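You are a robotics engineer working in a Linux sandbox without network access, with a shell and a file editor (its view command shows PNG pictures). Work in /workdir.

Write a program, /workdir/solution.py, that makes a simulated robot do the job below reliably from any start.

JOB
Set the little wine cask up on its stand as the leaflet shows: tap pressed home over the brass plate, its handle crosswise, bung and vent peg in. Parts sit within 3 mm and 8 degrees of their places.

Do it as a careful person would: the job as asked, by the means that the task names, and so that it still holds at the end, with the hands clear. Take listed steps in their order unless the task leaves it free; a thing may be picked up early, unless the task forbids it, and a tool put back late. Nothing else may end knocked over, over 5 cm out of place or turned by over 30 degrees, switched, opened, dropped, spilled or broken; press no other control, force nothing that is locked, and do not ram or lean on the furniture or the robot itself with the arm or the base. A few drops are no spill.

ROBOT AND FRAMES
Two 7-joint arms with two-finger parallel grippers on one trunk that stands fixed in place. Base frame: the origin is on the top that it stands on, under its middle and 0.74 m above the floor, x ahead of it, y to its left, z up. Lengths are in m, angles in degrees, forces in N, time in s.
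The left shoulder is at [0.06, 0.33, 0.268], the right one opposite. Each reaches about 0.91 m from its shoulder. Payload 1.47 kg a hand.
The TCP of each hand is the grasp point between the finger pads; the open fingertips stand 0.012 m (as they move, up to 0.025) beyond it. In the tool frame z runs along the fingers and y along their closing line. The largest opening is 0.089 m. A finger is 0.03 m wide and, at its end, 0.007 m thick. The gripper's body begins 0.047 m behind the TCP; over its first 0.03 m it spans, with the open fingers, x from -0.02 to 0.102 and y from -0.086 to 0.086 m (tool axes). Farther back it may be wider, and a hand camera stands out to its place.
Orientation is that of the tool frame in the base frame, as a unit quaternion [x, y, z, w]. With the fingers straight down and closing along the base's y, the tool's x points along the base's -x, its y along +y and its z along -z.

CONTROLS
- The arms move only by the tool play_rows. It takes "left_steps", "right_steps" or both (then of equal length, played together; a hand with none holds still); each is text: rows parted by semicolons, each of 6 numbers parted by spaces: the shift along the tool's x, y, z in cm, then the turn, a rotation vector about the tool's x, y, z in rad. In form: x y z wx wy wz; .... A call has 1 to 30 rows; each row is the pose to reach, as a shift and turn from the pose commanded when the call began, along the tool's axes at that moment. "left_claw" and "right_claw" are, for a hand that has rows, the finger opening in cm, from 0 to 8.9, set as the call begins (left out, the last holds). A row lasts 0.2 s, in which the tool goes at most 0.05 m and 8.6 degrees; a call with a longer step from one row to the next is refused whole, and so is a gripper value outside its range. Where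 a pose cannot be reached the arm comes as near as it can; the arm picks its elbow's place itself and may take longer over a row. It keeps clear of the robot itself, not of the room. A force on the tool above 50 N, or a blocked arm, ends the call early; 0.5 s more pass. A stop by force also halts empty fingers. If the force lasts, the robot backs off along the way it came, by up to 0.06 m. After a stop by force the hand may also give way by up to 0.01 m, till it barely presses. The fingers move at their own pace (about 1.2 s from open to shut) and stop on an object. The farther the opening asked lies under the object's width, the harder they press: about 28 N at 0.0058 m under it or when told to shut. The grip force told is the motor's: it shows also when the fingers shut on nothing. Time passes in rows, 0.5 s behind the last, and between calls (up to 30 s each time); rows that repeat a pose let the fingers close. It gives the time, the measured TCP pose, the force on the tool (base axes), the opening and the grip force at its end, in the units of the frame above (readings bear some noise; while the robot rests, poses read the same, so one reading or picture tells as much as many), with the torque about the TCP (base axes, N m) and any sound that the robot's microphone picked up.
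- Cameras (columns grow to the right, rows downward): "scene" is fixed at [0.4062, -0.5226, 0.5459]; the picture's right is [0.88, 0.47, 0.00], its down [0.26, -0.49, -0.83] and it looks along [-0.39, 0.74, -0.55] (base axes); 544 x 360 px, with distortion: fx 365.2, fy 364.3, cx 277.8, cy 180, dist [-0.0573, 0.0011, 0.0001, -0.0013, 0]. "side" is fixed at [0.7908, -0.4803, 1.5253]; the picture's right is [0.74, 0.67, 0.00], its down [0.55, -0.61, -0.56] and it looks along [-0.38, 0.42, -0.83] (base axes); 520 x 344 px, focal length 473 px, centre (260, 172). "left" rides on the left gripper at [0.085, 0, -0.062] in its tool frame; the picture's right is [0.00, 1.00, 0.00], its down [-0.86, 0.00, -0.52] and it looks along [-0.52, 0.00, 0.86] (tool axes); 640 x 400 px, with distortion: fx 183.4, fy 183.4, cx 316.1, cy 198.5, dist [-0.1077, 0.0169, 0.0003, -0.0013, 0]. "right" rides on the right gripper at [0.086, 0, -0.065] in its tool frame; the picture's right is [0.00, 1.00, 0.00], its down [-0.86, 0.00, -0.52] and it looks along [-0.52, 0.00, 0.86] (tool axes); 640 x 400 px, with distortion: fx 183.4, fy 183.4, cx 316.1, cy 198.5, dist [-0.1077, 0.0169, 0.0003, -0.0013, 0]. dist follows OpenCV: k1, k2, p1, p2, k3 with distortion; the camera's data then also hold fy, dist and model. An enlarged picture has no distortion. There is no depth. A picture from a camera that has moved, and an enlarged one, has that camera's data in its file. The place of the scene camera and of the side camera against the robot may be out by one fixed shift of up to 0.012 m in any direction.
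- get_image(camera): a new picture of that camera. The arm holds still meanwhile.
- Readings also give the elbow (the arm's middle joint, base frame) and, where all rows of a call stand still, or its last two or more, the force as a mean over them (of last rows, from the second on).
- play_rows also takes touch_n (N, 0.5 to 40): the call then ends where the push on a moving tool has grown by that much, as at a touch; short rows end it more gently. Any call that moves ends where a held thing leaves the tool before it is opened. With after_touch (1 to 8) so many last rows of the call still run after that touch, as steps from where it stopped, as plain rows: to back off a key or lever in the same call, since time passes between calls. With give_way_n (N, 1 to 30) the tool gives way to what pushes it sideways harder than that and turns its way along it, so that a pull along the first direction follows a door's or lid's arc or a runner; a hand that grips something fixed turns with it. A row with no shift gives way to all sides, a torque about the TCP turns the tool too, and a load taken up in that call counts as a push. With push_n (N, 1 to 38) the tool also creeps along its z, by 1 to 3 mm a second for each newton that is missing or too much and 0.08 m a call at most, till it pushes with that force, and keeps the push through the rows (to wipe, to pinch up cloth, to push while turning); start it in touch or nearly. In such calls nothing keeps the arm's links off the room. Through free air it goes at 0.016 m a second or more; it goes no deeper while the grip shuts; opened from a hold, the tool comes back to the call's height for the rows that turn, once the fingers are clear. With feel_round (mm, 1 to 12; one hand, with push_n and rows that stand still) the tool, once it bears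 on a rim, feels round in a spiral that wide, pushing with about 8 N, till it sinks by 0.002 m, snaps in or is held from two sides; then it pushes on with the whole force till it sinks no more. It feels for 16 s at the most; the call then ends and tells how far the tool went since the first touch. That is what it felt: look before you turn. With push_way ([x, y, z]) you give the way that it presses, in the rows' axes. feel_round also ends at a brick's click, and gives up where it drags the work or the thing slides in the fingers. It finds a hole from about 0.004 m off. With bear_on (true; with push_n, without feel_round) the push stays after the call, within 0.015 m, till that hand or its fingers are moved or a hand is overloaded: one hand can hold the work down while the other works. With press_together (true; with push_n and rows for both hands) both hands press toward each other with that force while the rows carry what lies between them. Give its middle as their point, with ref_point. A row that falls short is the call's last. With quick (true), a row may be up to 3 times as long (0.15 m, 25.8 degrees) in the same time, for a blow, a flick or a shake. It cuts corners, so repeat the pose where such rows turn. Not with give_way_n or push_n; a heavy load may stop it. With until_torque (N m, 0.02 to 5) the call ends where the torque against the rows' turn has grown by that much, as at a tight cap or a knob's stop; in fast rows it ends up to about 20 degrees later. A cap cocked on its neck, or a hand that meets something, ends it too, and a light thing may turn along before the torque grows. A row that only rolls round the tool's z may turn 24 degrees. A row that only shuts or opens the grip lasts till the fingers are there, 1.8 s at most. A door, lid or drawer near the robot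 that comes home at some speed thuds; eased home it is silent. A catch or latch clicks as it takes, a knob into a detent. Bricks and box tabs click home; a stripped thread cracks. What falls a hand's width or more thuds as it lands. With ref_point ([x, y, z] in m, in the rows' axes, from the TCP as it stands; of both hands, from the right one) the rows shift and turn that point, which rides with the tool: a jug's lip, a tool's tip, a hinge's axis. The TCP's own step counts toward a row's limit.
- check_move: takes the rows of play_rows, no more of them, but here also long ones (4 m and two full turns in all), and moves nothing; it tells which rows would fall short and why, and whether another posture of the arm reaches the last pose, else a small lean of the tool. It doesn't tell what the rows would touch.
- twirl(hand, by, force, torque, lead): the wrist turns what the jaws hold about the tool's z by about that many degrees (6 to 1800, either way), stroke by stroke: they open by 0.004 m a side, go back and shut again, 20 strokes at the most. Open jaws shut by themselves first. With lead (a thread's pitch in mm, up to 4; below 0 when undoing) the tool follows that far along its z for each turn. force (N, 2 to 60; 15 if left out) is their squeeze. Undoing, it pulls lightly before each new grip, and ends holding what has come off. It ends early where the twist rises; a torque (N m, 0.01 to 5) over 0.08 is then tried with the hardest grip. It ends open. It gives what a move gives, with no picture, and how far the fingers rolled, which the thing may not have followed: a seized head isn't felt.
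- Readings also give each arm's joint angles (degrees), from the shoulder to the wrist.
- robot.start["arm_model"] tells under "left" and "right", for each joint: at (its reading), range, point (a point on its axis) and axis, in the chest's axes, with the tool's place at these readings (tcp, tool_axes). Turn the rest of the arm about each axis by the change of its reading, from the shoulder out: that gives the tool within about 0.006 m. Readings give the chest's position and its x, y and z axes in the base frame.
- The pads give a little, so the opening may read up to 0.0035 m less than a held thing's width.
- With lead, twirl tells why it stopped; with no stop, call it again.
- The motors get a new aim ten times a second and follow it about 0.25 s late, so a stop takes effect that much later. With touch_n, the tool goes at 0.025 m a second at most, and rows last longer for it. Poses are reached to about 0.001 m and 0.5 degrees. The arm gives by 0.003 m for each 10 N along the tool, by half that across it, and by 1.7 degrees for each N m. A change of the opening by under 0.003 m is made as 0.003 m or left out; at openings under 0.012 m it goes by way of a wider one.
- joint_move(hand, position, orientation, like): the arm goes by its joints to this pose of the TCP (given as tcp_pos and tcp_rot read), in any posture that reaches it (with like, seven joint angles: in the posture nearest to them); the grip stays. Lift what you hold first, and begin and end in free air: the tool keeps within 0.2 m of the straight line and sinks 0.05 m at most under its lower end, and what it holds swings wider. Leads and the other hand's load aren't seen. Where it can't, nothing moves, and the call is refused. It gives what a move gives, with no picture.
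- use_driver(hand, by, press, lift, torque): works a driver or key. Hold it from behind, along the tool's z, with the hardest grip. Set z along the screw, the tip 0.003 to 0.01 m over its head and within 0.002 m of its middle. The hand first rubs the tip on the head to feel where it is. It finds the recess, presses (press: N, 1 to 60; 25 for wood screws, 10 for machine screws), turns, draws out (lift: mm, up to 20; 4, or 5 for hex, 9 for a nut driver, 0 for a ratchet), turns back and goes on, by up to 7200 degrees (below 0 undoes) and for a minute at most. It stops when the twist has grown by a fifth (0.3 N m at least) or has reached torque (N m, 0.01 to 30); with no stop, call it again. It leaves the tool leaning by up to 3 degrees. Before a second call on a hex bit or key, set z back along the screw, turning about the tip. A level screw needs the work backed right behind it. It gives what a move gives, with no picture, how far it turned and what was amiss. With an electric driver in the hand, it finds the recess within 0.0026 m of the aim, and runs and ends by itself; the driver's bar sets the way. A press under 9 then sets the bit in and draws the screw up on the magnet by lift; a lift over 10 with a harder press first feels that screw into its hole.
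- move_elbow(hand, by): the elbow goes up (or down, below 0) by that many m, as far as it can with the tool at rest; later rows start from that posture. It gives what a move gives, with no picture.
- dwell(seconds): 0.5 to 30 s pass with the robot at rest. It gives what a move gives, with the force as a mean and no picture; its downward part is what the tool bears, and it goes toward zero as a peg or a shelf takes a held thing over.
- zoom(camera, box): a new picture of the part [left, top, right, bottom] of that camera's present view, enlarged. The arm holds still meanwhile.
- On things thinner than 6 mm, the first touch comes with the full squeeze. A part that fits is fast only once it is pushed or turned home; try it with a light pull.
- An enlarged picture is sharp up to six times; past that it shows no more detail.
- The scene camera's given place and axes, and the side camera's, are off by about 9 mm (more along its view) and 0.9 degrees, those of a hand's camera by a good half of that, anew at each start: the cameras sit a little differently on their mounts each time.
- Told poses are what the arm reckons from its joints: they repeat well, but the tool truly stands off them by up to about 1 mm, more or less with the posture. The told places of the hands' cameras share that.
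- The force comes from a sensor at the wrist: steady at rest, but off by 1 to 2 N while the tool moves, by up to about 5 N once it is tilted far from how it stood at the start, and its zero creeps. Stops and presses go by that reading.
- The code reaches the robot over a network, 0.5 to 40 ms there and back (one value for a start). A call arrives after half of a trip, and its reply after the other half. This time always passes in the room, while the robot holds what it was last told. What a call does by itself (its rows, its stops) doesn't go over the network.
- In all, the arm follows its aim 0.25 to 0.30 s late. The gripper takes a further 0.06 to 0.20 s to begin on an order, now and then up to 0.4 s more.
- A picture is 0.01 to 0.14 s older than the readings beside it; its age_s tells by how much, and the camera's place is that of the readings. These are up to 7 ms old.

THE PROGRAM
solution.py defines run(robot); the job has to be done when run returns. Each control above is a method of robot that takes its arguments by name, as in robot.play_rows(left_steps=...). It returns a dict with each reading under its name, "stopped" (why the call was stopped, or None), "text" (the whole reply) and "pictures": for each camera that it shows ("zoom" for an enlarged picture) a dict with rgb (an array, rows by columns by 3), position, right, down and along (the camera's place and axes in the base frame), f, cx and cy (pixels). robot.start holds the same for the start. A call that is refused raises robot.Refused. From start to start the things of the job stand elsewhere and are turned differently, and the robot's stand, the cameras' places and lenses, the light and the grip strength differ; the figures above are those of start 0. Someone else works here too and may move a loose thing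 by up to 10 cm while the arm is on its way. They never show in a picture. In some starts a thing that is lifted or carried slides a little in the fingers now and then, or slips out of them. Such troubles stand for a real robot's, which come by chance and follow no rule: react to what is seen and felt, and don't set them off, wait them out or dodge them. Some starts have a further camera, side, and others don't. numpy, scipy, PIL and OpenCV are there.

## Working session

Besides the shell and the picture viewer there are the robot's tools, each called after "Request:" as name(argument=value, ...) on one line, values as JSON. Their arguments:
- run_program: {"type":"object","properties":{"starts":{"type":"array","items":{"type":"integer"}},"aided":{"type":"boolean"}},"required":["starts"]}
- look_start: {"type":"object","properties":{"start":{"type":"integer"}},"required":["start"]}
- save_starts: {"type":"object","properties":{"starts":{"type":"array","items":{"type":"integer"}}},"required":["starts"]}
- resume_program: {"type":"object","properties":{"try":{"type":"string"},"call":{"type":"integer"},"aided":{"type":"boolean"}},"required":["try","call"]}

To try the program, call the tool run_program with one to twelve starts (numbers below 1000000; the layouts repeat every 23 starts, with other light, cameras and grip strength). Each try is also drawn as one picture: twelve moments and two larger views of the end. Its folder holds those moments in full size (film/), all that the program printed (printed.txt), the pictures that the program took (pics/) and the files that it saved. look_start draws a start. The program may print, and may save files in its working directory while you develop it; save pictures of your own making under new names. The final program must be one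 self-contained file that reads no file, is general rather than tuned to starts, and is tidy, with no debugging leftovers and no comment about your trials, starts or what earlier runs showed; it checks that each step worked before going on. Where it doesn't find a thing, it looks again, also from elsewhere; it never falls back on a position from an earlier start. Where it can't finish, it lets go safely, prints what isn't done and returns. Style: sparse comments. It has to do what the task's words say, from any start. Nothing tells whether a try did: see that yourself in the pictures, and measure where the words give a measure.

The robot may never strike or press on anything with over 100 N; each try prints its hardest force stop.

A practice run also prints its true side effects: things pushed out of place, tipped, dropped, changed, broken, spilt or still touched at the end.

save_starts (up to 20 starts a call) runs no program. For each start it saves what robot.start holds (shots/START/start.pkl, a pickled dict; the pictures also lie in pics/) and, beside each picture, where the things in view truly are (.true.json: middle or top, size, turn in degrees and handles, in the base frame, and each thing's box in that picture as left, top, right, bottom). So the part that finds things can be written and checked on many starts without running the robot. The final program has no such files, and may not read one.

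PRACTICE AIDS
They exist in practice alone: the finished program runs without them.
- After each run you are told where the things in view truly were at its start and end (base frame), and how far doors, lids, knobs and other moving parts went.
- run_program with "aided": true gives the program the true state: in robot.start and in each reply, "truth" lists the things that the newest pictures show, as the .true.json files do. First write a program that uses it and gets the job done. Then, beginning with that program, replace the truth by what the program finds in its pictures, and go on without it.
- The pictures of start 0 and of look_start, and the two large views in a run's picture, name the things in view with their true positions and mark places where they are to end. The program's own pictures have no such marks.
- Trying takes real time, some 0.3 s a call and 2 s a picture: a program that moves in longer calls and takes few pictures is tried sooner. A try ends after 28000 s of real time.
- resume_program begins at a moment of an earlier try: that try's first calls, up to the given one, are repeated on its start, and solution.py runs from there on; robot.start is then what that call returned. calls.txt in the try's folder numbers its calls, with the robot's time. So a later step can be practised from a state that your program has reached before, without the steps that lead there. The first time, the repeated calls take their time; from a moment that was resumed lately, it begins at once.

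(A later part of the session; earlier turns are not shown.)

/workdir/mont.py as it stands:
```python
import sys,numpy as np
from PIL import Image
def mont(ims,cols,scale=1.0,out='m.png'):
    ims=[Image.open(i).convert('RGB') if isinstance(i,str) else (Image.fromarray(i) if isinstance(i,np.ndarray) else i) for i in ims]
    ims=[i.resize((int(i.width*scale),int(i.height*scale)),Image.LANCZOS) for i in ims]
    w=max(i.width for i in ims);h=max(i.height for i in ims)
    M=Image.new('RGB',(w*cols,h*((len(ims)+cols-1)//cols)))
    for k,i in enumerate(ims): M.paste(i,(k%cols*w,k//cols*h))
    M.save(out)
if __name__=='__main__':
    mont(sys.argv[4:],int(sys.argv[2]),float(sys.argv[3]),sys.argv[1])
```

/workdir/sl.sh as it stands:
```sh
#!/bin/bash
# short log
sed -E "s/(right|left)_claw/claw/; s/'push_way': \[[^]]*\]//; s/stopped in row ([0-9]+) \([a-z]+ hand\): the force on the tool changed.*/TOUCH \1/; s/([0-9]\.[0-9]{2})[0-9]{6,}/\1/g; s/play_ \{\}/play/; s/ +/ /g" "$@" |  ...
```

```bash
cd /workdir && awk '/>> set_on_base rail/{c++} c>=1' runs/021_start3/log.txt | ./sl.sh | cut -c1-210 | head -110
```

```text
>> set_on_base rail #76
>> take rail #76
 #77 t=123.3 r play_ {'claw': 2.6} (211.1 108.1 116.2 | yaw -27.74 tilt 168.07) F [ 0. 0.3 -0.5] M [-0.04 -0.02 -0.01] op 25.6/0N 
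>> locate rail #77
 #78 t=127.0 r joint {} (262.1 -73.8 128.5 | yaw 84.39 tilt 171.96) F [ 0.1 0. -0.4] M [-0.01 0.02 0. ] op 25.6/0N [ 27. -16. 27. 148. 4. 53. -34.]
 fit034 rail views [79] (261.6 -73.1 -0.2 | yaw 84.28 tilt 0.04) m 0.97 moved [0.35 0.14 -0.18 | -0.00 -0.01 -0.16]
 #80 t=128.4 r play (260.9 -72.9 78.6 | yaw 84.39 tilt 171.96) F [-0.1 0.2 -0.2] M [-0.04 0. 0.01] op 25.6/0N 
 #81 t=130.9 r play_ {'touch_n': 5} (261.3 -73.2 29.0 | yaw 84.39 tilt 171.96) F [ 0.1 0.2 -0.1] M [-0.04 0.03 0. ] op 25.6/0N 
 #82 t=132.5 r play_ {'claw': 0} (261.3 -73.2 28.9 | yaw 84.39 tilt 171.96) F [ 0.2 0.3 -0.1] M [-0.05 0.04 0. ] op 0.0/22N 
 #83 t=134.1 r play_ {'claw': 2.6} (261.3 -73.2 28.9 | yaw 84.39 tilt 171.96) F [ 0.2 0.2 -0.2] M [-0.04 0.03 0. ] op 25.9/0N 
!! take the rail is not square between the fingers
!! set_on_base the rail is not square between the fingers
== after set_on_base rail #83
>> set_on_base rail #83
>> take rail #83
>> locate rail #83
 #84 t=135.1 r play (261.7 -73.2 54.8 | yaw 84.39 tilt 171.96) F [-0.1 0.2 -0.4] M [-0.03 -0.01 0.01] op 25.9/0N 
 #85 t=136.1 r joint {} (261.4 -73.2 129.5 | yaw 84.05 tilt 172.13) F [-0.1 0.1 -0.4] M [-0.04 0. 0.01] op 25.9/0N [ 26. -16. 28. 148. 4. 53. -34.]
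 fit035 rail views [86] (260.8 -73.1 -0.2 | yaw 87.69 tilt 0.05) m 0.26 moved [-0.02 0.77 0.00 | -0.00 -0.00 3.41]
 fit036 rail views [86] (261.8 -73.0 -0.2 | yaw 89.59 tilt 0.05) m 0.30 moved [0.20 -0.20 -0.01 | -0.01 -0.01 5.31]
 #87 t=138.8 r joint {} (231.7 -72.8 229.8 | yaw 0.11 tilt 179.74) F [ 0.3 0.3 -0.4] M [-0.04 0.04 0. ] op 25.9/0N [ 38. -34. 16. 146. 10. 67. 47.]
 fit037 rail views [88] (291.0 -136.7 -0.0 | yaw 84.28 tilt 0.04) m 0.96 moved [-1.13 0.47 -0.01 | 0.04 -0.00 0.95]
 fit038 rail views [88] (289.9 -148.0 -0.0 | yaw 84.28 tilt 0.04) m 0.67 moved [0.25 -0.76 -0.01 | 0.04 -0.00 0.95]
 fit039 rail views [88] (292.3 -123.3 -0.0 | yaw 84.26 tilt 0.04) m 0.74 moved [-0.07 -0.74 -0.01 | 0.04 -0.00 0.92]
 fit040 rail views [88] (130.5 -116.3 0.0 | yaw 89.50 tilt 0.00) m 0.79 moved [1.83 1.16 0.03 | -0.00 -0.00 0.96]
 #89 t=141.7 r joint {} (291.4 -136.7 128.6 | yaw 84.40 tilt 171.88) F [ 0.1 0.3 -0.1] M [-0.05 0.03 0. ] op 25.9/0N [ 21. -21. 23. 153. 3. 53. -45.]
 fit041 rail views [90] (291.2 -136.7 -0.1 | yaw 84.29 tilt 0.05) m 0.98 moved [0.05 -0.18 -0.11 | 0.01 0.02 0.00]
 #91 t=143.0 r play (290.7 -136.9 78.9 | yaw 84.24 tilt 171.88) F [0.1 0.1 0. ] M [-0.03 0.02 0. ] op 25.9/0N 
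 #92 t=145.6 r play_ {'touch_n': 5} (290.8 -136.5 28.6 | yaw 84.23 tilt 171.96) F [0.2 0.1 0. ] M [-0.02 0.03 -0.01] op 25.9/0N 
 #93 t=147.2 r play_ {'claw': 0} (290.7 -136.6 28.5 | yaw 84.23 tilt 171.96) F [0.1 0.1 0.2] M [-0.04 0.06 -0.02] op 11.9/28N 
 #94 t=149.5 r play (290.8 -136.4 54.0 | yaw 84.23 tilt 171.96) F [ 0. 0.1 -0.5] M [-0.03 0.02 -0.01] op 11.9/28N 
 #95 t=150.9 r play (290.5 -136.6 121.7 | yaw 84.24 tilt 171.88) F [ 0.1 0.1 -0.5] M [-0.02 0.02 0.01] op 11.9/28N 
 EXC #96 right joint_move (283.4 -18.4 135.9 | yaw 78.00 tilt 172.27) the rail left the fingers | stopped (right hand): the held thing left the tool; the commanded pose is now the measured one thud
!! set_on_base the rail left the fingers
== after set_on_base rail #96
>> set_on_base rail #96
>> take rail #96
 #97 t=153.9 r play_ {'claw': 2.6} (287.8 -23.5 136.6 | yaw 77.31 tilt 172.31) F [ 0. 0.4 -0.2] M [-0.06 0. 0. ] op 25.9/0N 
>> locate rail #97
 #98 t=154.8 r joint {} (283.1 -18.2 128.8 | yaw 77.78 tilt 171.93) F [ 0.2 0.1 -0.2] M [-0.02 0.03 -0.01] op 25.9/0N [ 27. -3. 28. 136. -2. 54. -21.]
 fit042 rail views [99] (280.2 -17.5 0.0 | yaw 73.54 tilt 0.06) m 0.32 moved [0.07 3.04 0.02 | -0.06 0.00 -4.39]
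 fit043 rail views [99] (279.5 -20.1 0.2 | yaw 73.51 tilt 0.22) m 0.37 moved [-2.61 3.21 0.15 | -0.22 -0.01 -4.42]
 #100 t=157.3 r joint {} (252.9 -18.0 229.7 | yaw -0.23 tilt 179.84) F [ 0.2 0.1 -0.6] M [-0.03 0.02 0. ] op 25.9/0N [ 34. -22. 22. 136. 9. 64. 51.]
 fit044 rail views [101] (366.9 108.5 -0.0 | yaw 89.82 tilt 0.02) m 0.58 moved [-0.82 1.24 -0.00 | -0.02 -0.01 1.27]
 fit045 rail views [101] (367.0 121.2 0.0 | yaw 89.85 tilt 0.01) m 0.64 moved [-0.63 1.18 0.00 | -0.01 -0.01 1.31]
 fit046 rail views [101] (366.7 79.4 0.0 | yaw 89.78 tilt 0.02) m 0.54 moved [0.11 1.48 0.00 | -0.02 -0.00 1.23]
 fit047 rail views [101] (366.7 66.9 -0.0 | yaw 89.70 tilt 0.02) m 0.58 moved [0.09 1.54 -0.01 | -0.02 0.00 1.16]
 #102 t=159.9 r joint {} (367.0 121.7 128.7 | yaw 90.09 tilt 171.97) F [ 0.3 -0.1 -0.1] M [ 0.02 0.05 -0.01] op 25.9/0N [ 42. 26. 19. 98. -14. 64. -24.]
 fit048 rail views [103] (367.0 121.9 -0.0 | yaw 89.51 tilt 0.01) m 0.45 moved [0.68 -0.04 -0.02 | -0.00 0.00 -0.34]
 fit049 rail views [103] (367.0 120.1 -0.1 | yaw 89.52 tilt 0.03) m 0.44 moved [-1.09 -0.04 -0.11 | -0.02 -0.01 -0.33]
 #104 t=161.2 r joint {} (366.6 66.4 129.1 | yaw 90.00 tilt 172.05) F [ 0.3 0.3 -0.4] M [-0.07 0.06 -0.01] op 25.9/0N [ 37. 18. 19. 111. -12. 59. -28.]
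 fit050 rail views [105] (367.1 68.4 -0.0 | yaw 89.52 tilt 0.03) m 0.48 moved [1.48 -0.45 -0.03 | -0.01 0.00 -0.18]
 fit051 rail views [105] (367.1 69.2 -0.1 | yaw 89.53 tilt 0.06) m 0.44 moved [2.28 -0.46 -0.09 | -0.03 0.01 -0.17]
 #106 t=163.2 r joint {} (252.7 -58.3 229.5 | yaw 60.10 tilt 179.68) F [ 0. 0.2 -0.4] M [-0.04 0.02 0. ] op 25.9/0N [ 36. -28. 17. 142. 9. 65. -13.]
 fit052 rail views [107] (223.0 -125.9 -0.0 | yaw 88.80 tilt 0.01) m 0.71 moved [-0.13 -2.31 -0.02 | 0.01 -0.00 0.26]
 fit053 rail views [107] (210.4 -117.7 -0.0 | yaw 89.66 tilt 0.01) m 0.60 moved [0.61 -2.24 -0.02 | 0.01 -0.00 1.12]
 fit054 rail views [107] (223.0 -111.7 -0.0 | yaw 89.30 tilt 0.02) m 0.53 moved [1.56 -2.22 -0.05 | 0.02 -0.00 0.76]
 fit055 rail views [107] (210.3 -130.7 -0.0 | yaw 89.51 tilt 0.01) m 0.72 moved [0.11 -2.11 -0.02 | 0.01 -0.00 0.96]
 #108 t=164.9 r joint {} (210.6 -131.1 129.0 | yaw 89.44 tilt 171.89) F [ 0.4 0.5 -0.3] M [-0.07 0.06 -0.01] op 25.9/0N [ 38. -33. 19. 162. 6. 57. -40.]
 fit056 rail views [109] (209.4 -128.6 0.1 | yaw 89.62 tilt 0.01) m 0.58 moved [2.07 0.88 0.07 | -0.00 0.00 0.11]
 fit057 rail views [109] (221.7 -127.0 0.5 | yaw 89.69 tilt 0.16) m 0.47 moved [3.81 -11.40 0.50 | -0.16 -0.07 0.19]
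 #110 t=166.1 r joint {} (223.3 -126.0 128.8 | yaw 89.11 tilt 171.89) F [ 0.1 0.1 -0.3] M [-0.02 0.02 -0.01] op 25.9/0N [ 37. -30. 18. 160. 5. 56. -40.]
 fit058 rail views [111] (222.2 -126.3 -0.1 | yaw 89.64 tilt 0.01) m 0.69 moved [-0.41 0.78 -0.13 | -0.00 0.01 0.84]
 #112 t=167.4 r play (222.0 -126.5 78.5 | yaw 89.52 tilt 172.05) F [ 0.2 -0.1 0. ] M [ 0. 0.04 -0.01] op 25.9/0N 
 #113 t=170.2 r play_ {'touch_n': 5} (223.2 -125.6 32.2 | yaw 89.43 tilt 172.13) F [ 1.7 -0.1 0.7] M [-0.07 0.01 0.03] op 25.6/0N TOUCH 10
 #114 t=171.8 r play_ {'claw': 0} (222.7 -126.1 32.3 | yaw 90.01 tilt 172.13) F [ 2.3 -1. 0.8] M [-0.08 0.06 0.24] op 11.9/28N 
 #115 t=173.6 r play (222.5 -126.4 33.1 | yaw 90.08 tilt 172.62) F [-1. -2.3 4.3] M [-0.19 -0.24 0.03] op 11.9/28N stopped in row 7 (right hand): the force on the tool passed its limit at 60 N (the readings are
 #116 t=174.6 r play (222.7 -127.2 35.9 | yaw 90.01 tilt 172.70) F [ 0.8 0.3 -0.3] M [-0.34 -0.2 -0.01] op 11.9/28N stopped in row 3 (right hand): the force on the tool passed its limit at 67 N (the readings ar
 #117 t=175.7 r joint {} (222.9 -123.6 36.0 | yaw 88.40 tilt 168.49) F [-0.3 1.8 -0.9] M [0.01 0.1 0.46] op 12.2/28N stopped (right hand): the force on the tool passed its limit at 61 N (the readings are from a
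 #118 t=176.5 r play (222.9 -123.6 36.0 | yaw 88.57 tilt 168.56) F [-1.6 2.3 1.7] M [-0.15 0. 0.51] op 12.2/28N 
 fit059 rail views [119] (222.3 -125.0 5.3 | yaw 88.94 tilt 4.81) m 0.58 moved [0.71 -0.04 1.67 | 0.03 1.15 0.51]
 fit060 rail views [119] (221.8 -126.5 -2.7 | yaw 88.65 tilt 7.38) m 0.39 moved [-0.33 0.25 -6.33 | -0.15 3.80 0.17]
!! set_on_base the rail has shifted in the fingers
== after set_on_base rail #119
 #120 t=177.7 r play (222.9 -124.1 36.5 | yaw 88.82 tilt 169.12) F [0. 0.8 0.1] M [0.01 0.13 0.3 ] op 12.2/28N stopped in row 2 (right hand): the force on the tool passed its limit at 58 N (the readings are fro
 #121 t=178.7 r joint {} (223.4 -124.6 37.0 | yaw 83.96 tilt 168.58) F [-0.1 1.1 -0.2] M [-0.06 0.06 0.26] op 13.7/28N stopped (right hand): the force on the tool passed its limit at 58 N (the readings are from
```

View /workdir/runs/021_start3/film.png

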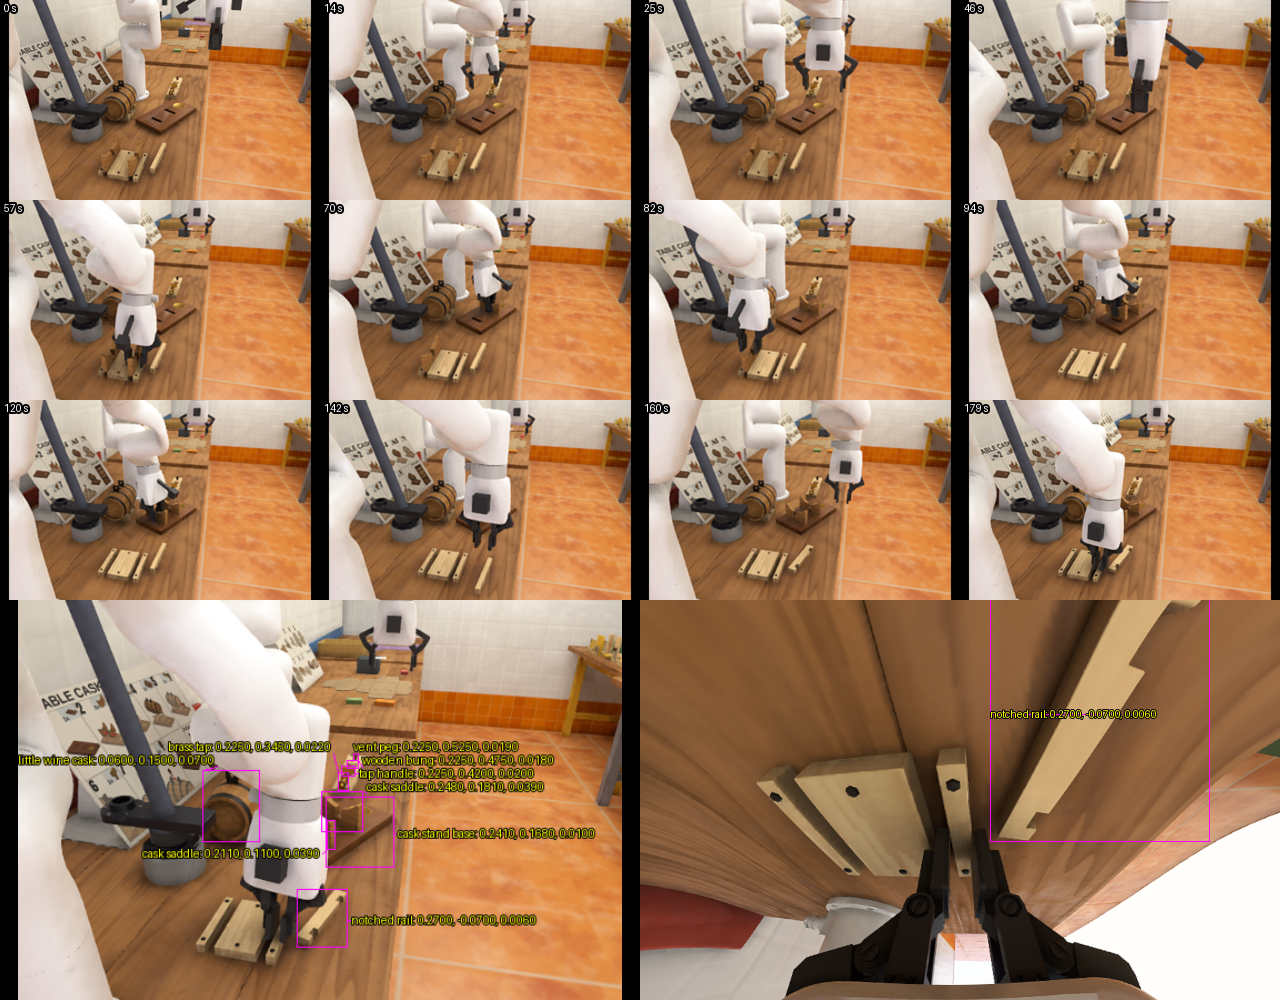

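```bash
cd /workdir && awk '/>> set_plug vent/{c++} c>=1' runs/021_start11/log.txt | ./sl.sh | cut -c1-190 | head -40; for s in 0 1 4 7 8 9 10 11 12 13 14; do echo "-- $s"; grep -E "== after (centre|set_tap|set_handle|set_plug)" runs/021_start$s/log.txt | sed -E 's/saddle \[[^]]*\] //g; s/rail \[[^]]*\] //; s/== after //' | sed -E 's/(centre_cask.*cask \[[^]]*\]).*/\1/; s/set_handle(.*)cask.*(handle \[)/set_handle\1\2/' ; done
```

```text
>> set_plug vent peg #298
 #299 t=394.1 l joint {} (157.8 67.0 248.1 | yaw 84.89 tilt 179.84) F [ 0. -0.2 0.1] M [ 0.04 -0.01 -0.01] op 29.9/0N [124. -12. -47. 122. 170. -67. -13.]
 fit092 cask views [300] (158.6 76.3 103.5 | yaw 84.85 tilt 0.83) m 0.84 moved [-0.11 -0.02 -0.21 | -0.02 0.09 -0.12]
 fit093 bung views [301] (158.4 76.9 156.1 | yaw 84.85 tilt 1.07) m 0.90 moved [0.03 -0.03 -0.01 | -0.06 0.08 -0.00]
>> take vent peg #301
 #302 t=395.7 l play_ {'claw': 2.5} (157.9 67.2 247.9 | yaw 84.89 tilt 179.84) F [-0.2 -0.4 0. ] M [ 0.05 -0.03 -0.01] op 24.8/0N 
>> locate vent peg #302
 #303 t=397.5 l joint {} (259.6 266.6 235.8 | yaw 87.89 tilt 179.38) F [-0.1 -0.5 -0.1] M [ 0.06 -0.03 -0.01] op 24.8/0N [ 74. -30. -38. 138. 161. -69. -45.]
 #304 t=399.7 l joint {} (175.2 525.2 224.2 | yaw 90.16 tilt 179.89) F [ 0. -0.5 0. ] M [0.07 0. 0. ] op 24.8/0N [ 13. -34. -49. 137. 153. -69. -110.]
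 #305 t=401.5 l play (175.4 524.4 115.3 | yaw 90.16 tilt 179.74) F [ 0. -0.2 0.2] M [ 0.03 0.01 -0.01] op 24.8/0N 
 fit094 vent peg views [306] (175.4 524.4 18.3 | yaw 90.04 tilt 0.09) m 0.89 moved [-0.27 -0.07 -0.03 | 0.00 0.02 0.00]
 #307 t=402.6 l play (175.2 524.7 81.1 | yaw 90.16 tilt 179.84) F [-0.1 -0.4 0.1] M [ 0.05 -0.03 -0.01] op 24.8/0N 
 #308 t=404.6 l play_ {'touch_n': 5} (175.1 524.5 45.9 | yaw 90.16 tilt 179.89) F [-0.1 -0.3 0.1] M [ 0.04 -0.02 -0.01] op 24.8/0N 
 #309 t=406.6 l play_ {'claw': 0} (175.1 524.4 45.9 | yaw 90.16 tilt 179.84) F [-0.1 -0.3 0. ] M [ 0.04 -0.01 -0.01] op 13.0/27N 
 #310 t=409.0 l play (175.8 524.4 70.4 | yaw 90.16 tilt 179.84) F [ 0. -0.2 -0.3] M [0.02 0. 0. ] op 13.0/28N 
 #311 t=411.4 l play (174.9 524.6 242.0 | yaw 90.16 tilt 179.89) F [ 0. -0.1 -0.3] M [ 0.01 0. -0.01] op 13.0/28N 
 #312 t=413.5 l joint {} (262.6 274.6 241.9 | yaw 87.73 tilt 179.30) F [-0.1 -0.1 -0.2] M [ 0.02 -0.02 -0.01] op 13.0/28N [ 71. -31. -37. 138. 160. -69. -47.]
 #313 t=415.2 l joint {} (158.2 77.7 241.0 | yaw 84.81 tilt 179.01) F [ 0. -0.2 -0.2] M [ 0.02 0. -0.01] op 13.0/28N [117. -14. -40. 126. 170. -64. -14.]
 #314 t=416.2 l play (158.5 78.1 216.7 | yaw 84.81 tilt 178.94) F [-0.1 -0.4 -0.1] M [ 0.05 -0.01 -0.01] op 13.0/28N 
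 fit095 vent peg views [315] (159.3 78.4 189.8 | yaw 84.81 tilt 1.86) m 0.57 moved [0.86 -0.74 0.74 | 0.07 0.76 0.00]
 fit096 vent peg views [315] (159.0 85.8 193.8 | yaw 84.71 tilt 6.86) m 0.54 moved [8.05 0.15 4.83 | 1.29 -7.83 -0.01]
!! set_plug the vent peg has shifted in the fingers
== after set_plug vent peg #315
>> set_plug vent peg #315
 #316 t=417.4 l play (157.8 78.6 242.4 | yaw 84.73 tilt 179.01) F [-0.1 -0.2 -0.3] M [ 0.03 -0.02 -0.01] op 13.0/28N 
 #317 t=418.2 l joint {} (157.9 78.4 242.1 | yaw 84.81 tilt 178.94) F [-0.1 -0.2 -0.3] M [ 0.02 -0.01 0. ] op 13.0/28N [116. -14. -40. 126. 170. -65. -14.]
 #318 t=419.2 l play (158.5 77.7 216.7 | yaw 84.81 tilt 178.94) F [ 0. -0.2 -0.1] M [ 0.03 -0.01 -0.01] op 13.0/28N 
 fit097 vent peg views [319] (159.3 79.6 190.6 | yaw 84.81 tilt 0.20) m 0.50 moved [2.37 -0.61 1.50 | 0.17 -1.07 -0.00]
 fit098 vent peg views [319] (159.1 86.4 194.6 | yaw 84.71 tilt 6.80) m 0.53 moved [9.08 0.22 5.66 | 1.25 -7.78 -0.01]
!! set_plug the vent peg has shifted in the fingers
== after set_plug vent peg #319
>> set_plug vent peg #319
 #320 t=420.5 l play (158.4 78.0 241.7 | yaw 84.81 tilt 179.01) F [-0.2 -0.4 0. ] M [ 0.04 -0.04 -0.01] op 13.0/28N 
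 #321 t=421.3 l joint {} (158.4 77.9 241.6 | yaw 84.81 tilt 178.94) F [ 0. -0.3 -0.3] M [ 0.03 -0.01 -0.02] op 13.0/27N [115. -14. -39. 126. 171. -64. -15.]
 #322 t=422.3 l play (159.1 78.2 216.2 | yaw 84.81 tilt 179.01) F [ 0. -0.4 -0.3] M [ 0.05 -0.01 -0.01] op 13.0/28N 
 fit099 vent peg views [323] (159.8 78.5 189.2 | yaw 84.81 tilt 1.60) m 0.54 moved [0.79 -0.70 0.61 | 0.11 0.56 -0.00]
 fit100 vent peg views [323] (159.8 84.8 193.1 | yaw 84.77 tilt 4.49) m 0.47 moved [6.98 -0.19 4.61 | 0.51 -5.47 -0.00]
!! set_plug the vent peg has shifted in the fingers
== after set_plug vent peg #323
 #324 t=423.6 l play (157.9 78.1 242.0 | yaw 84.73 tilt 178.94) F [-0.1 -0.3 -0.4] M [ 0.02 0. -0.01] op 13.0/27N 
-- 0
set_tap  #177 cask [-1.30 -1.43 -0.07 | 0.16 0.12 0.13] tap [0.19 0.27 -0.01 | 1.19 0.53 0.05]
centre_cask  #216 cask [-0.98 0.16 0.03 | 0.07 0.18 -0.06]
set_handle  #265 handle [-0.18 -0.21 -0.51 | 0.00 0.08 -0.86]
set_plug bung #315 bung [0.19 -0.64 0.19 | -0.03 0.13 -0.00]
set_plug vent peg #355 vent peg [-0.12 0.01 0.07 | 0.00 -0.00 0.00]
centre_cask  #391 cask [-0.59 -0.12 -0.07 | 0.01 0.25 -0.05]
-- 1
set_tap  #191 cask [-0.51 -2.45 0.11 | 0.36 -0.11 0.08] tap [0.26 0.43 0.08 | 1.01 0.21 0.21]
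centre_cask  #199 cask [-0.74 -0.69 -0.14 | 0.39 0.06 0.03]
set_handle  #236 handle [-0.40 0.04 0.51 | 0.02 0.14 0.20]
set_plug bung #284 bung [-0.27 -0.26 0.49 | 0.02 0.07 0.00]
set_plug vent peg #324 vent peg [-0.13 0.10 -0.18 | 0.01 -0.00 -0.00]
centre_cask  #353 cask [-0.89 -0.24 -0.12 | -0.05 0.20 -0.26]
-- 4
set_tap  #188 cask [-0.68 0.46 -0.19 | 0.05 0.01 -0.06] tap [0.37 -0.18 0.08 | 1.25 0.27 0.10]
centre_cask  #196 cask [-0.76 0.14 -0.08 | 0.03 0.11 0.11]
set_handle  #233 handle [-1.41 -0.12 -2.11 | 0.05 1.10 0.32]
set_handle  #267 handle [-0.15 -0.32 -0.47 | 0.08 0.08 -0.63]
set_plug bung #315 bung [-0.12 0.06 0.74 | -0.07 0.20 0.00]
set_plug vent peg #355 vent peg [0.06 -0.06 -0.69 | 0.07 0.00 -0.00]
centre_cask  #384 cask [-0.78 -0.07 0.13 | -0.04 0.06 -0.09]
-- 7
set_tap  #175 cask [-1.72 -0.47 -0.83 | -0.10 0.03 -0.21] tap [0.60 -0.11 0.23 | -0.63 0.27 0.23]
centre_cask  #183 cask [-0.58 -0.17 -0.16 | 0.09 0.24 -0.20]
set_handle  #218 handle [-0.12 0.08 -0.83 | -0.07 0.05 -0.14]
set_plug bung #266 bung [0.35 -0.38 -0.00 | -0.15 0.27 -0.00]
set_plug vent peg #308 vent peg [-0.16 0.52 0.35 | -0.04 -0.13 0.00]
centre_cask  #314 cask [-0.71 -0.22 -0.31 | -0.10 0.14 -0.10]
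-- 8
set_tap  #191 cask [-1.38 0.17 -0.63 | 0.13 -0.27 0.07] tap [0.71 -0.13 0.01 | 2.23 0.77 0.23]
centre_cask  #230 cask [-0.37 -0.05 0.25 | -0.18 0.08 -0.15]
set_handle  #267 handle [-0.16 0.04 -0.20 | 0.01 0.18 0.00]
set_plug bung #316 bung [-0.31 0.18 0.35 | -0.05 0.02 0.00]
set_plug vent peg #356 vent peg [-0.12 -0.04 -0.19 | -0.01 0.00 -0.00]
centre_cask  #392 cask [-1.21 -0.24 0.19 | -0.34 0.13 -0.14]
-- 9
set_tap  #193 cask [-1.48 -0.87 -0.72 | -0.61 -0.02 -0.10] tap [0.68 0.17 0.03 | 0.60 0.61 0.48]
centre_cask  #201 cask [-1.02 -0.07 0.20 | 0.07 0.32 -0.48]
set_handle  #236 handle [-0.04 -0.11 -0.97 | -0.03 0.03 0.25]
set_plug bung #284 bung [0.26 -0.25 -0.24 | -0.13 0.14 -0.00]
set_plug vent peg #326 vent peg [-0.06 -0.22 -0.20 | 0.05 0.02 -0.00]
centre_cask  #363 cask [-0.54 -0.29 0.72 | -0.14 0.04 0.15]
-- 10
set_tap  #189 cask [0.21 -0.45 0.03 | 0.14 0.07 0.02] tap [0.26 0.19 0.00 | -0.58 0.35 0.13]
centre_cask  #197 cask [-0.29 -0.03 -0.11 | -0.04 0.17 0.07]
set_handle  #232 handle [0.10 0.24 -0.63 | -0.06 0.18 0.43]
set_plug bung #279 bung [-0.06 -0.57 0.29 | -0.15 0.06 -0.00]
set_plug vent peg #321 vent peg [-0.01 0.32 -0.79 | -0.04 0.01 0.00]
centre_cask  #327 cask [-0.48 -0.07 -0.07 | -0.14 0.19 0.25]
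-- 11
set_tap  #174 cask [-2.46 -2.02 -0.20 | -0.34 -0.00 -0.22] tap [0.44 0.12 0.06 | 1.17 0.50 -0.05]
centre_cask  #213 cask [-1.14 -0.58 0.26 | -0.07 0.42 0.04]
set_handle  #250 handle [-0.02 0.34 -0.96 | -0.04 0.00 0.86]
set_plug bung #298 bung [-0.16 0.36 0.64 | -0.12 0.16 -0.00]
set_plug vent peg #315
set_plug vent peg #319
set_plug vent peg #323
-- 12
set_tap  #178 cask [-2.13 -1.20 -0.77 | 0.11 -0.36 0.13] tap [0.52 -0.07 -0.04 | 0.47 0.59 0.13]
centre_cask  #217 cask [-1.01 -0.13 -0.04 | -0.21 0.38 0.17]
set_handle  #252 handle [0.01 0.41 -1.33 | -0.15 0.17 -0.01]
set_plug bung #302 bung [0.11 0.09 0.01 | -0.06 0.06 -0.00]
set_plug vent peg #343 vent peg [-0.00 0.30 -0.25 | -0.04 0.01 0.00]
centre_cask  #349 cask [-1.03 -0.73 -0.41 | -0.20 -0.17 0.41]
-- 13
set_tap  #178 cask [-0.36 -0.75 1.31 | -0.11 -0.06 -0.06] tap [0.13 0.80 0.01 | 1.30 0.15 0.50]
centre_cask  #186 cask [-0.18 0.05 0.27 | 0.06 -0.05 -0.18]
set_handle  #221 handle [-0.29 -0.14 -0.79 | 0.05 0.03 -0.52]
set_plug bung #268 bung [-0.39 -0.39 0.27 | -0.14 -0.08 -0.00]
set_plug vent peg #309 vent peg [-0.12 0.41 -0.01 | -0.07 -0.02 -0.00]
centre_cask  #346 cask [-0.55 0.03 0.25 | -0.06 0.49 -0.10]
-- 14
set_tap  #173 cask [-2.69 0.77 -0.58 | 0.07 0.15 -0.11] tap [0.52 -0.18 0.04 | 1.37 0.86 0.15]
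centre_cask  #212 cask [-0.65 -0.02 0.44 | 0.14 0.12 0.24]
set_handle  #249 handle [-0.15 -0.42 -1.14 | 0.02 0.07 1.79]
set_plug bung #297 bung [-0.30 -0.22 0.34 | 0.03 0.02 0.00]
set_plug vent peg #338 vent peg [-0.07 0.12 0.16 | -0.10 -0.01 -0.00]
centre_cask  #374 cask [-1.06 -0.25 1.04 | 0.09 0.43 0.32]
```

```bash
cd /workdir && awk '/>> set_plug vent/{c++} c>=1' runs/021_start14/log.txt | ./sl.sh | cut -c1-190 | tail -62; python3 mont.py m.png 2 1.0 runs/021_start11/fit095_0.jpg runs/021_start11/fit094_0.jpg $(grep -E "fit[0-9]+ (cask|base)" runs/021_start14/log.txt | tail -2 | sed -E 's/ *(fit[0-9]+).*/runs\/021_start14\/\1_0.jpg/')
```

```text
 #325 t=410.3 l play_ {'claw': 2.09} (162.7 83.4 196.6 | yaw 77.98 tilt 179.08) F [ 0.3 0. -0.1] M [0. 0.03 0.01] op 21.3/0N 
 #326 t=411.0 l play (162.4 84.3 216.4 | yaw 77.98 tilt 179.01) F [ 0.1 0.3 -0.5] M [-0.06 0.01 0. ] op 21.3/0N 
 #327 t=412.8 l play_ {'claw': 0} (162.4 84.2 216.3 | yaw 77.98 tilt 179.08) F [-0.1 0. -0.4] M [-0.01 -0.02 -0.01] op 0.0/22N 
 #328 t=414.9 l play_ {'touch_n': 3} (163.3 83.9 208.3 | yaw 77.98 tilt 178.94) F [-0.4 0.4 0.8] M [-0.01 -0.07 0.01] op 0.0/22N TOUCH 7
 #329 t=416.1 l play (163.3 83.7 208.2 | yaw 77.98 tilt 178.94) F [-0.6 1.4 5.1] M [-0.02 -0.05 0.01] op 0.0/22N 
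 #330 t=417.2 l play (163.3 83.8 208.1 | yaw 77.98 tilt 178.70) F [-0.1 0.8 9.9] M [ 0. -0.09 0.02] op 0.0/22N 
 #331 t=418.3 l play (163.3 83.7 208.0 | yaw 77.98 tilt 178.70) F [-0.5 1.6 15. ] M [ 0.02 -0.1 0.01] op 0.0/22N 
 #332 t=419.5 l play (163.2 83.7 208.1 | yaw 77.98 tilt 178.70) F [0.1 0.2 8. ] M [ 0.01 -0.08 0.02] op 0.0/22N 
 #333 t=420.6 l play (163.0 83.9 208.3 | yaw 77.98 tilt 178.70) F [ 0.1 -0.7 2.8] M [-0.03 -0.09 0.02] op 0.0/23N 
 #334 t=421.8 l play (163.5 85.0 208.2 | yaw 77.98 tilt 178.94) F [-0.7 0.2 0.6] M [-0.04 -0.09 0.01] op 0.0/22N 
 #335 t=423.3 l play (162.9 84.9 242.0 | yaw 77.98 tilt 178.78) F [-0.6 -0.1 -0.3] M [ 0. -0.09 0.01] op 0.0/21N 
 #336 t=424.8 l play_ {'claw': 3.0} (162.9 84.9 241.9 | yaw 77.98 tilt 178.78) F [-0.2 -0.3 -0.4] M [ 0.03 -0.05 0. ] op 30.0/0N 
 #337 t=425.7 l joint {} (165.4 92.4 248.1 | yaw 77.98 tilt 179.89) F [ 0.4 0. -0.4] M [-0.02 0.05 0. ] op 30.0/0N [116. -17. -41. 126. 168. -67. -20.]
 fit091 vent peg views [338] (162.9 82.8 168.1 | yaw 77.90 tilt 1.23) m 0.94 moved [-0.07 0.12 0.16 | -0.10 -0.01 -0.00]
== after set_plug vent peg #338 vent peg [-0.07 0.12 0.16 | -0.10 -0.01 -0.00]
>> centre_cask #338
 #339 t=427.8 l joint {} (268.5 350.1 248.8 | yaw 83.21 tilt 176.22) F [-0.2 0.2 -0.3] M [-0.03 -0.05 0.01] op 30.0/0N [ 54. -37. -39. 138. 158. -70. -69.]
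 #340 t=429.6 l joint {} (299.4 600.7 249.9 | yaw 90.00 tilt 179.64) F [-0.3 0.5 0.1] M [-0.07 -0.03 0.01] op 30.0/0N [ 66. -31. -90. 107. 148. -76. -105.]
>> locate cask #340
 #341 t=431.6 r joint {} (162.8 84.8 240.6 | yaw -12.06 tilt 178.85) F [ 0. -0.2 0.3] M [0.03 0.01 0.01] op 77.5/0N [ 38. -10. 36. 123. 6. 66. 83.]
 fit092 cask views [342] (161.6 80.0 103.4 | yaw 78.20 tilt 1.01) m 0.86 moved [-1.73 0.51 -0.22 | -0.24 -0.21 0.30]
 fit093 base views [343] (167.6 107.9 -0.6 | yaw 78.20 tilt 0.25) m 0.82 moved [0.05 0.19 -0.07 | 0.00 0.02 0.02]
>> take cask #343
>> locate cask #343
 #344 t=432.8 r joint {} (161.1 81.9 240.4 | yaw -11.59 tilt 179.06) F [-0.4 -0.6 0.2] M [ 0.05 -0.06 0.01] op 77.5/0N [ 38. -10. 36. 124. 6. 66. 83.]
 fit094 cask views [345] (161.4 79.9 103.2 | yaw 78.14 tilt 1.06) m 0.87 moved [-0.21 0.22 -0.20 | -0.01 0.05 -0.06]
 #346 t=434.0 r play (161.5 81.6 209.7 | yaw -11.93 tilt 178.85) F [ 0.1 -0.3 0.1] M [0.03 0.02 0.01] op 77.5/0N 
 #347 t=436.0 r play_ {'touch_n': 5} (161.4 81.6 180.1 | yaw -11.93 tilt 178.97) F [ 0. -0.5 0.4] M [0.06 0. 0. ] op 77.5/0N 
 #348 t=438.0 r play_ {'claw': 0} (161.5 81.8 180.3 | yaw -11.93 tilt 178.97) F [ 0. -0.3 0.8] M [0.03 0. 0. ] op 54.0/28N 
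 #349 t=439.4 r play (162.3 83.1 180.7 | yaw -11.93 tilt 179.64) F [-0.5 -2.4 1.4] M [-0.09 -0.02 -0.01] op 54.0/28N 
 #350 t=440.7 r play_ {'claw': 7.8} (162.0 83.9 180.5 | yaw -11.93 tilt 179.64) F [ 0.2 -0.3 0.6] M [0.04 0.03 0. ] op 77.5/0N 
 #351 t=442.1 r play (162.3 84.1 240.6 | yaw -11.82 tilt 179.64) F [ 0.2 -0.4 0.2] M [0.04 0.04 0. ] op 77.5/0N 
>> locate cask #351
 #352 t=442.8 r joint {} (162.8 83.3 241.3 | yaw -11.82 tilt 179.64) F [ 0. -0.2 0.2] M [0.02 0.01 0. ] op 77.5/0N [ 38. -11. 36. 124. 7. 65. 82.]
 fit095 cask views [353] (161.7 80.4 103.4 | yaw 78.31 tilt 1.12) m 0.86 moved [-2.32 0.04 -0.25 | -0.18 0.74 0.25]
 fit096 base views [354] (167.8 108.1 -0.6 | yaw 78.21 tilt 0.26) m 0.79 moved [0.23 -0.18 0.02 | -0.01 0.01 0.01]
>> take cask #354
>> locate cask #354
 #355 t=444.1 r joint {} (161.6 83.0 239.9 | yaw -11.82 tilt 179.30) F [ 0. -0.3 0.3] M [0.03 0.01 0. ] op 77.5/0N [ 38. -10. 36. 124. 6. 66. 83.]
 fit097 cask views [356] (161.9 80.1 103.7 | yaw 78.30 tilt 1.16) m 0.86 moved [-0.26 -0.23 0.32 | -0.03 0.04 -0.02]
 #357 t=445.3 r play (162.2 81.6 210.7 | yaw -11.82 tilt 178.73) F [-0.1 -0.3 0.4] M [ 0.04 -0.01 0.01] op 77.5/0N 
 #358 t=447.2 r play_ {'touch_n': 5} (161.3 81.8 180.8 | yaw -11.82 tilt 178.74) F [-0.2 -0.1 0.4] M [ 0.01 -0.02 0. ] op 77.5/0N 
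 #359 t=449.3 r play_ {'claw': 0} (161.6 82.1 181.0 | yaw -11.82 tilt 178.85) F [-0.1 -0.1 0.7] M [ 0.03 -0.02 0. ] op 54.0/27N 
 #360 t=450.6 r play (162.0 84.0 181.5 | yaw -11.82 tilt 179.30) F [-1. -2.5 1.7] M [-0.07 0.08 0.03] op 54.0/27N 
 #361 t=452.1 r play_ {'claw': 7.8} (162.0 84.2 181.6 | yaw -11.82 tilt 179.74) F [ 0. -0.1 0.3] M [0.01 0. 0.01] op 77.5/0N 
 #362 t=453.3 r play (162.1 83.7 241.4 | yaw -11.71 tilt 179.64) F [-0.2 -0.3 0.2] M [ 0.03 -0.02 0. ] op 77.5/0N 
>> locate cask #362
 #363 t=454.1 r joint {} (162.3 84.9 241.8 | yaw -11.82 tilt 179.30) F [-0.1 -0.5 0.3] M [0.06 0. 0. ] op 77.5/0N [ 38. -10. 36. 123. 6. 66. 83.]
 fit098 cask views [364] (161.8 80.2 103.7 | yaw 78.50 tilt 1.13) m 0.86 moved [-2.85 0.05 -0.52 | -0.05 0.41 0.32]
 fit099 base views [365] (167.7 107.7 -0.7 | yaw 78.20 tilt 0.27) m 0.84 moved [-0.44 0.03 -0.10 | 0.02 0.02 -0.00]
>> take cask #365
>> locate cask #365
 #366 t=455.4 r joint {} (161.8 82.8 241.0 | yaw -11.36 tilt 178.94) F [ 0.2 -0.2 0.6] M [0.02 0.08 0.01] op 77.5/0N [ 38. -10. 36. 123. 6. 66. 83.]
 fit100 cask views [367] (161.8 80.5 103.9 | yaw 78.45 tilt 1.09) m 0.87 moved [0.27 0.08 0.19 | 0.04 -0.02 -0.04]
 #368 t=456.6 r play (161.8 81.8 210.4 | yaw -11.48 tilt 178.94) F [-0.4 -0.4 0.1] M [ 0.05 -0.06 0.01] op 77.5/0N 
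 #369 t=458.3 r play_ {'touch_n': 5} (161.8 82.0 180.4 | yaw -11.48 tilt 178.94) F [ 0. -0.2 0.5] M [0.02 0. 0. ] op 77.5/0N 
 #370 t=459.9 r play_ {'claw': 0} (161.8 82.2 180.6 | yaw -11.48 tilt 179.06) F [ 0.1 -0.3 0.8] M [ 0.04 0.01 -0.01] op 54.0/27N 
 #371 t=461.0 r play (162.7 83.5 181.2 | yaw -11.48 tilt 179.31) F [-0.5 -2.1 1.4] M [-0.07 -0.03 0. ] op 54.0/28N 
 #372 t=462.6 r play_ {'claw': 7.8} (162.3 83.9 181.3 | yaw -11.82 tilt 179.54) F [-0.1 -0.5 0.5] M [ 0.05 -0.01 0.01] op 77.5/0N 
 #373 t=463.7 r play (162.8 83.6 240.6 | yaw -11.82 tilt 179.54) F [-0.1 -0.1 0.3] M [ 0. -0.02 0.01] op 77.5/0N 
 #374 t=465.7 r joint {} (330.2 -150.8 250.0 | yaw -0.23 tilt 179.89) F [ 0. -0.3 0.4] M [0.04 0. 0.01] op 77.5/0N [ 18. -31. 13. 141. 7. 69. 27.]
== after centre_cask #374 saddle [-0.23 -0.27 -0.12 | -0.06 0.03 -0.02] saddle [-0.01 -1.29 -0.27 | -0.08 -0.11 0.03] rail [-0.69 0.28 -0.64 | -0.21 0.32 0.25] cask [-1.06 -0.25 1.04 | 0.09 
```

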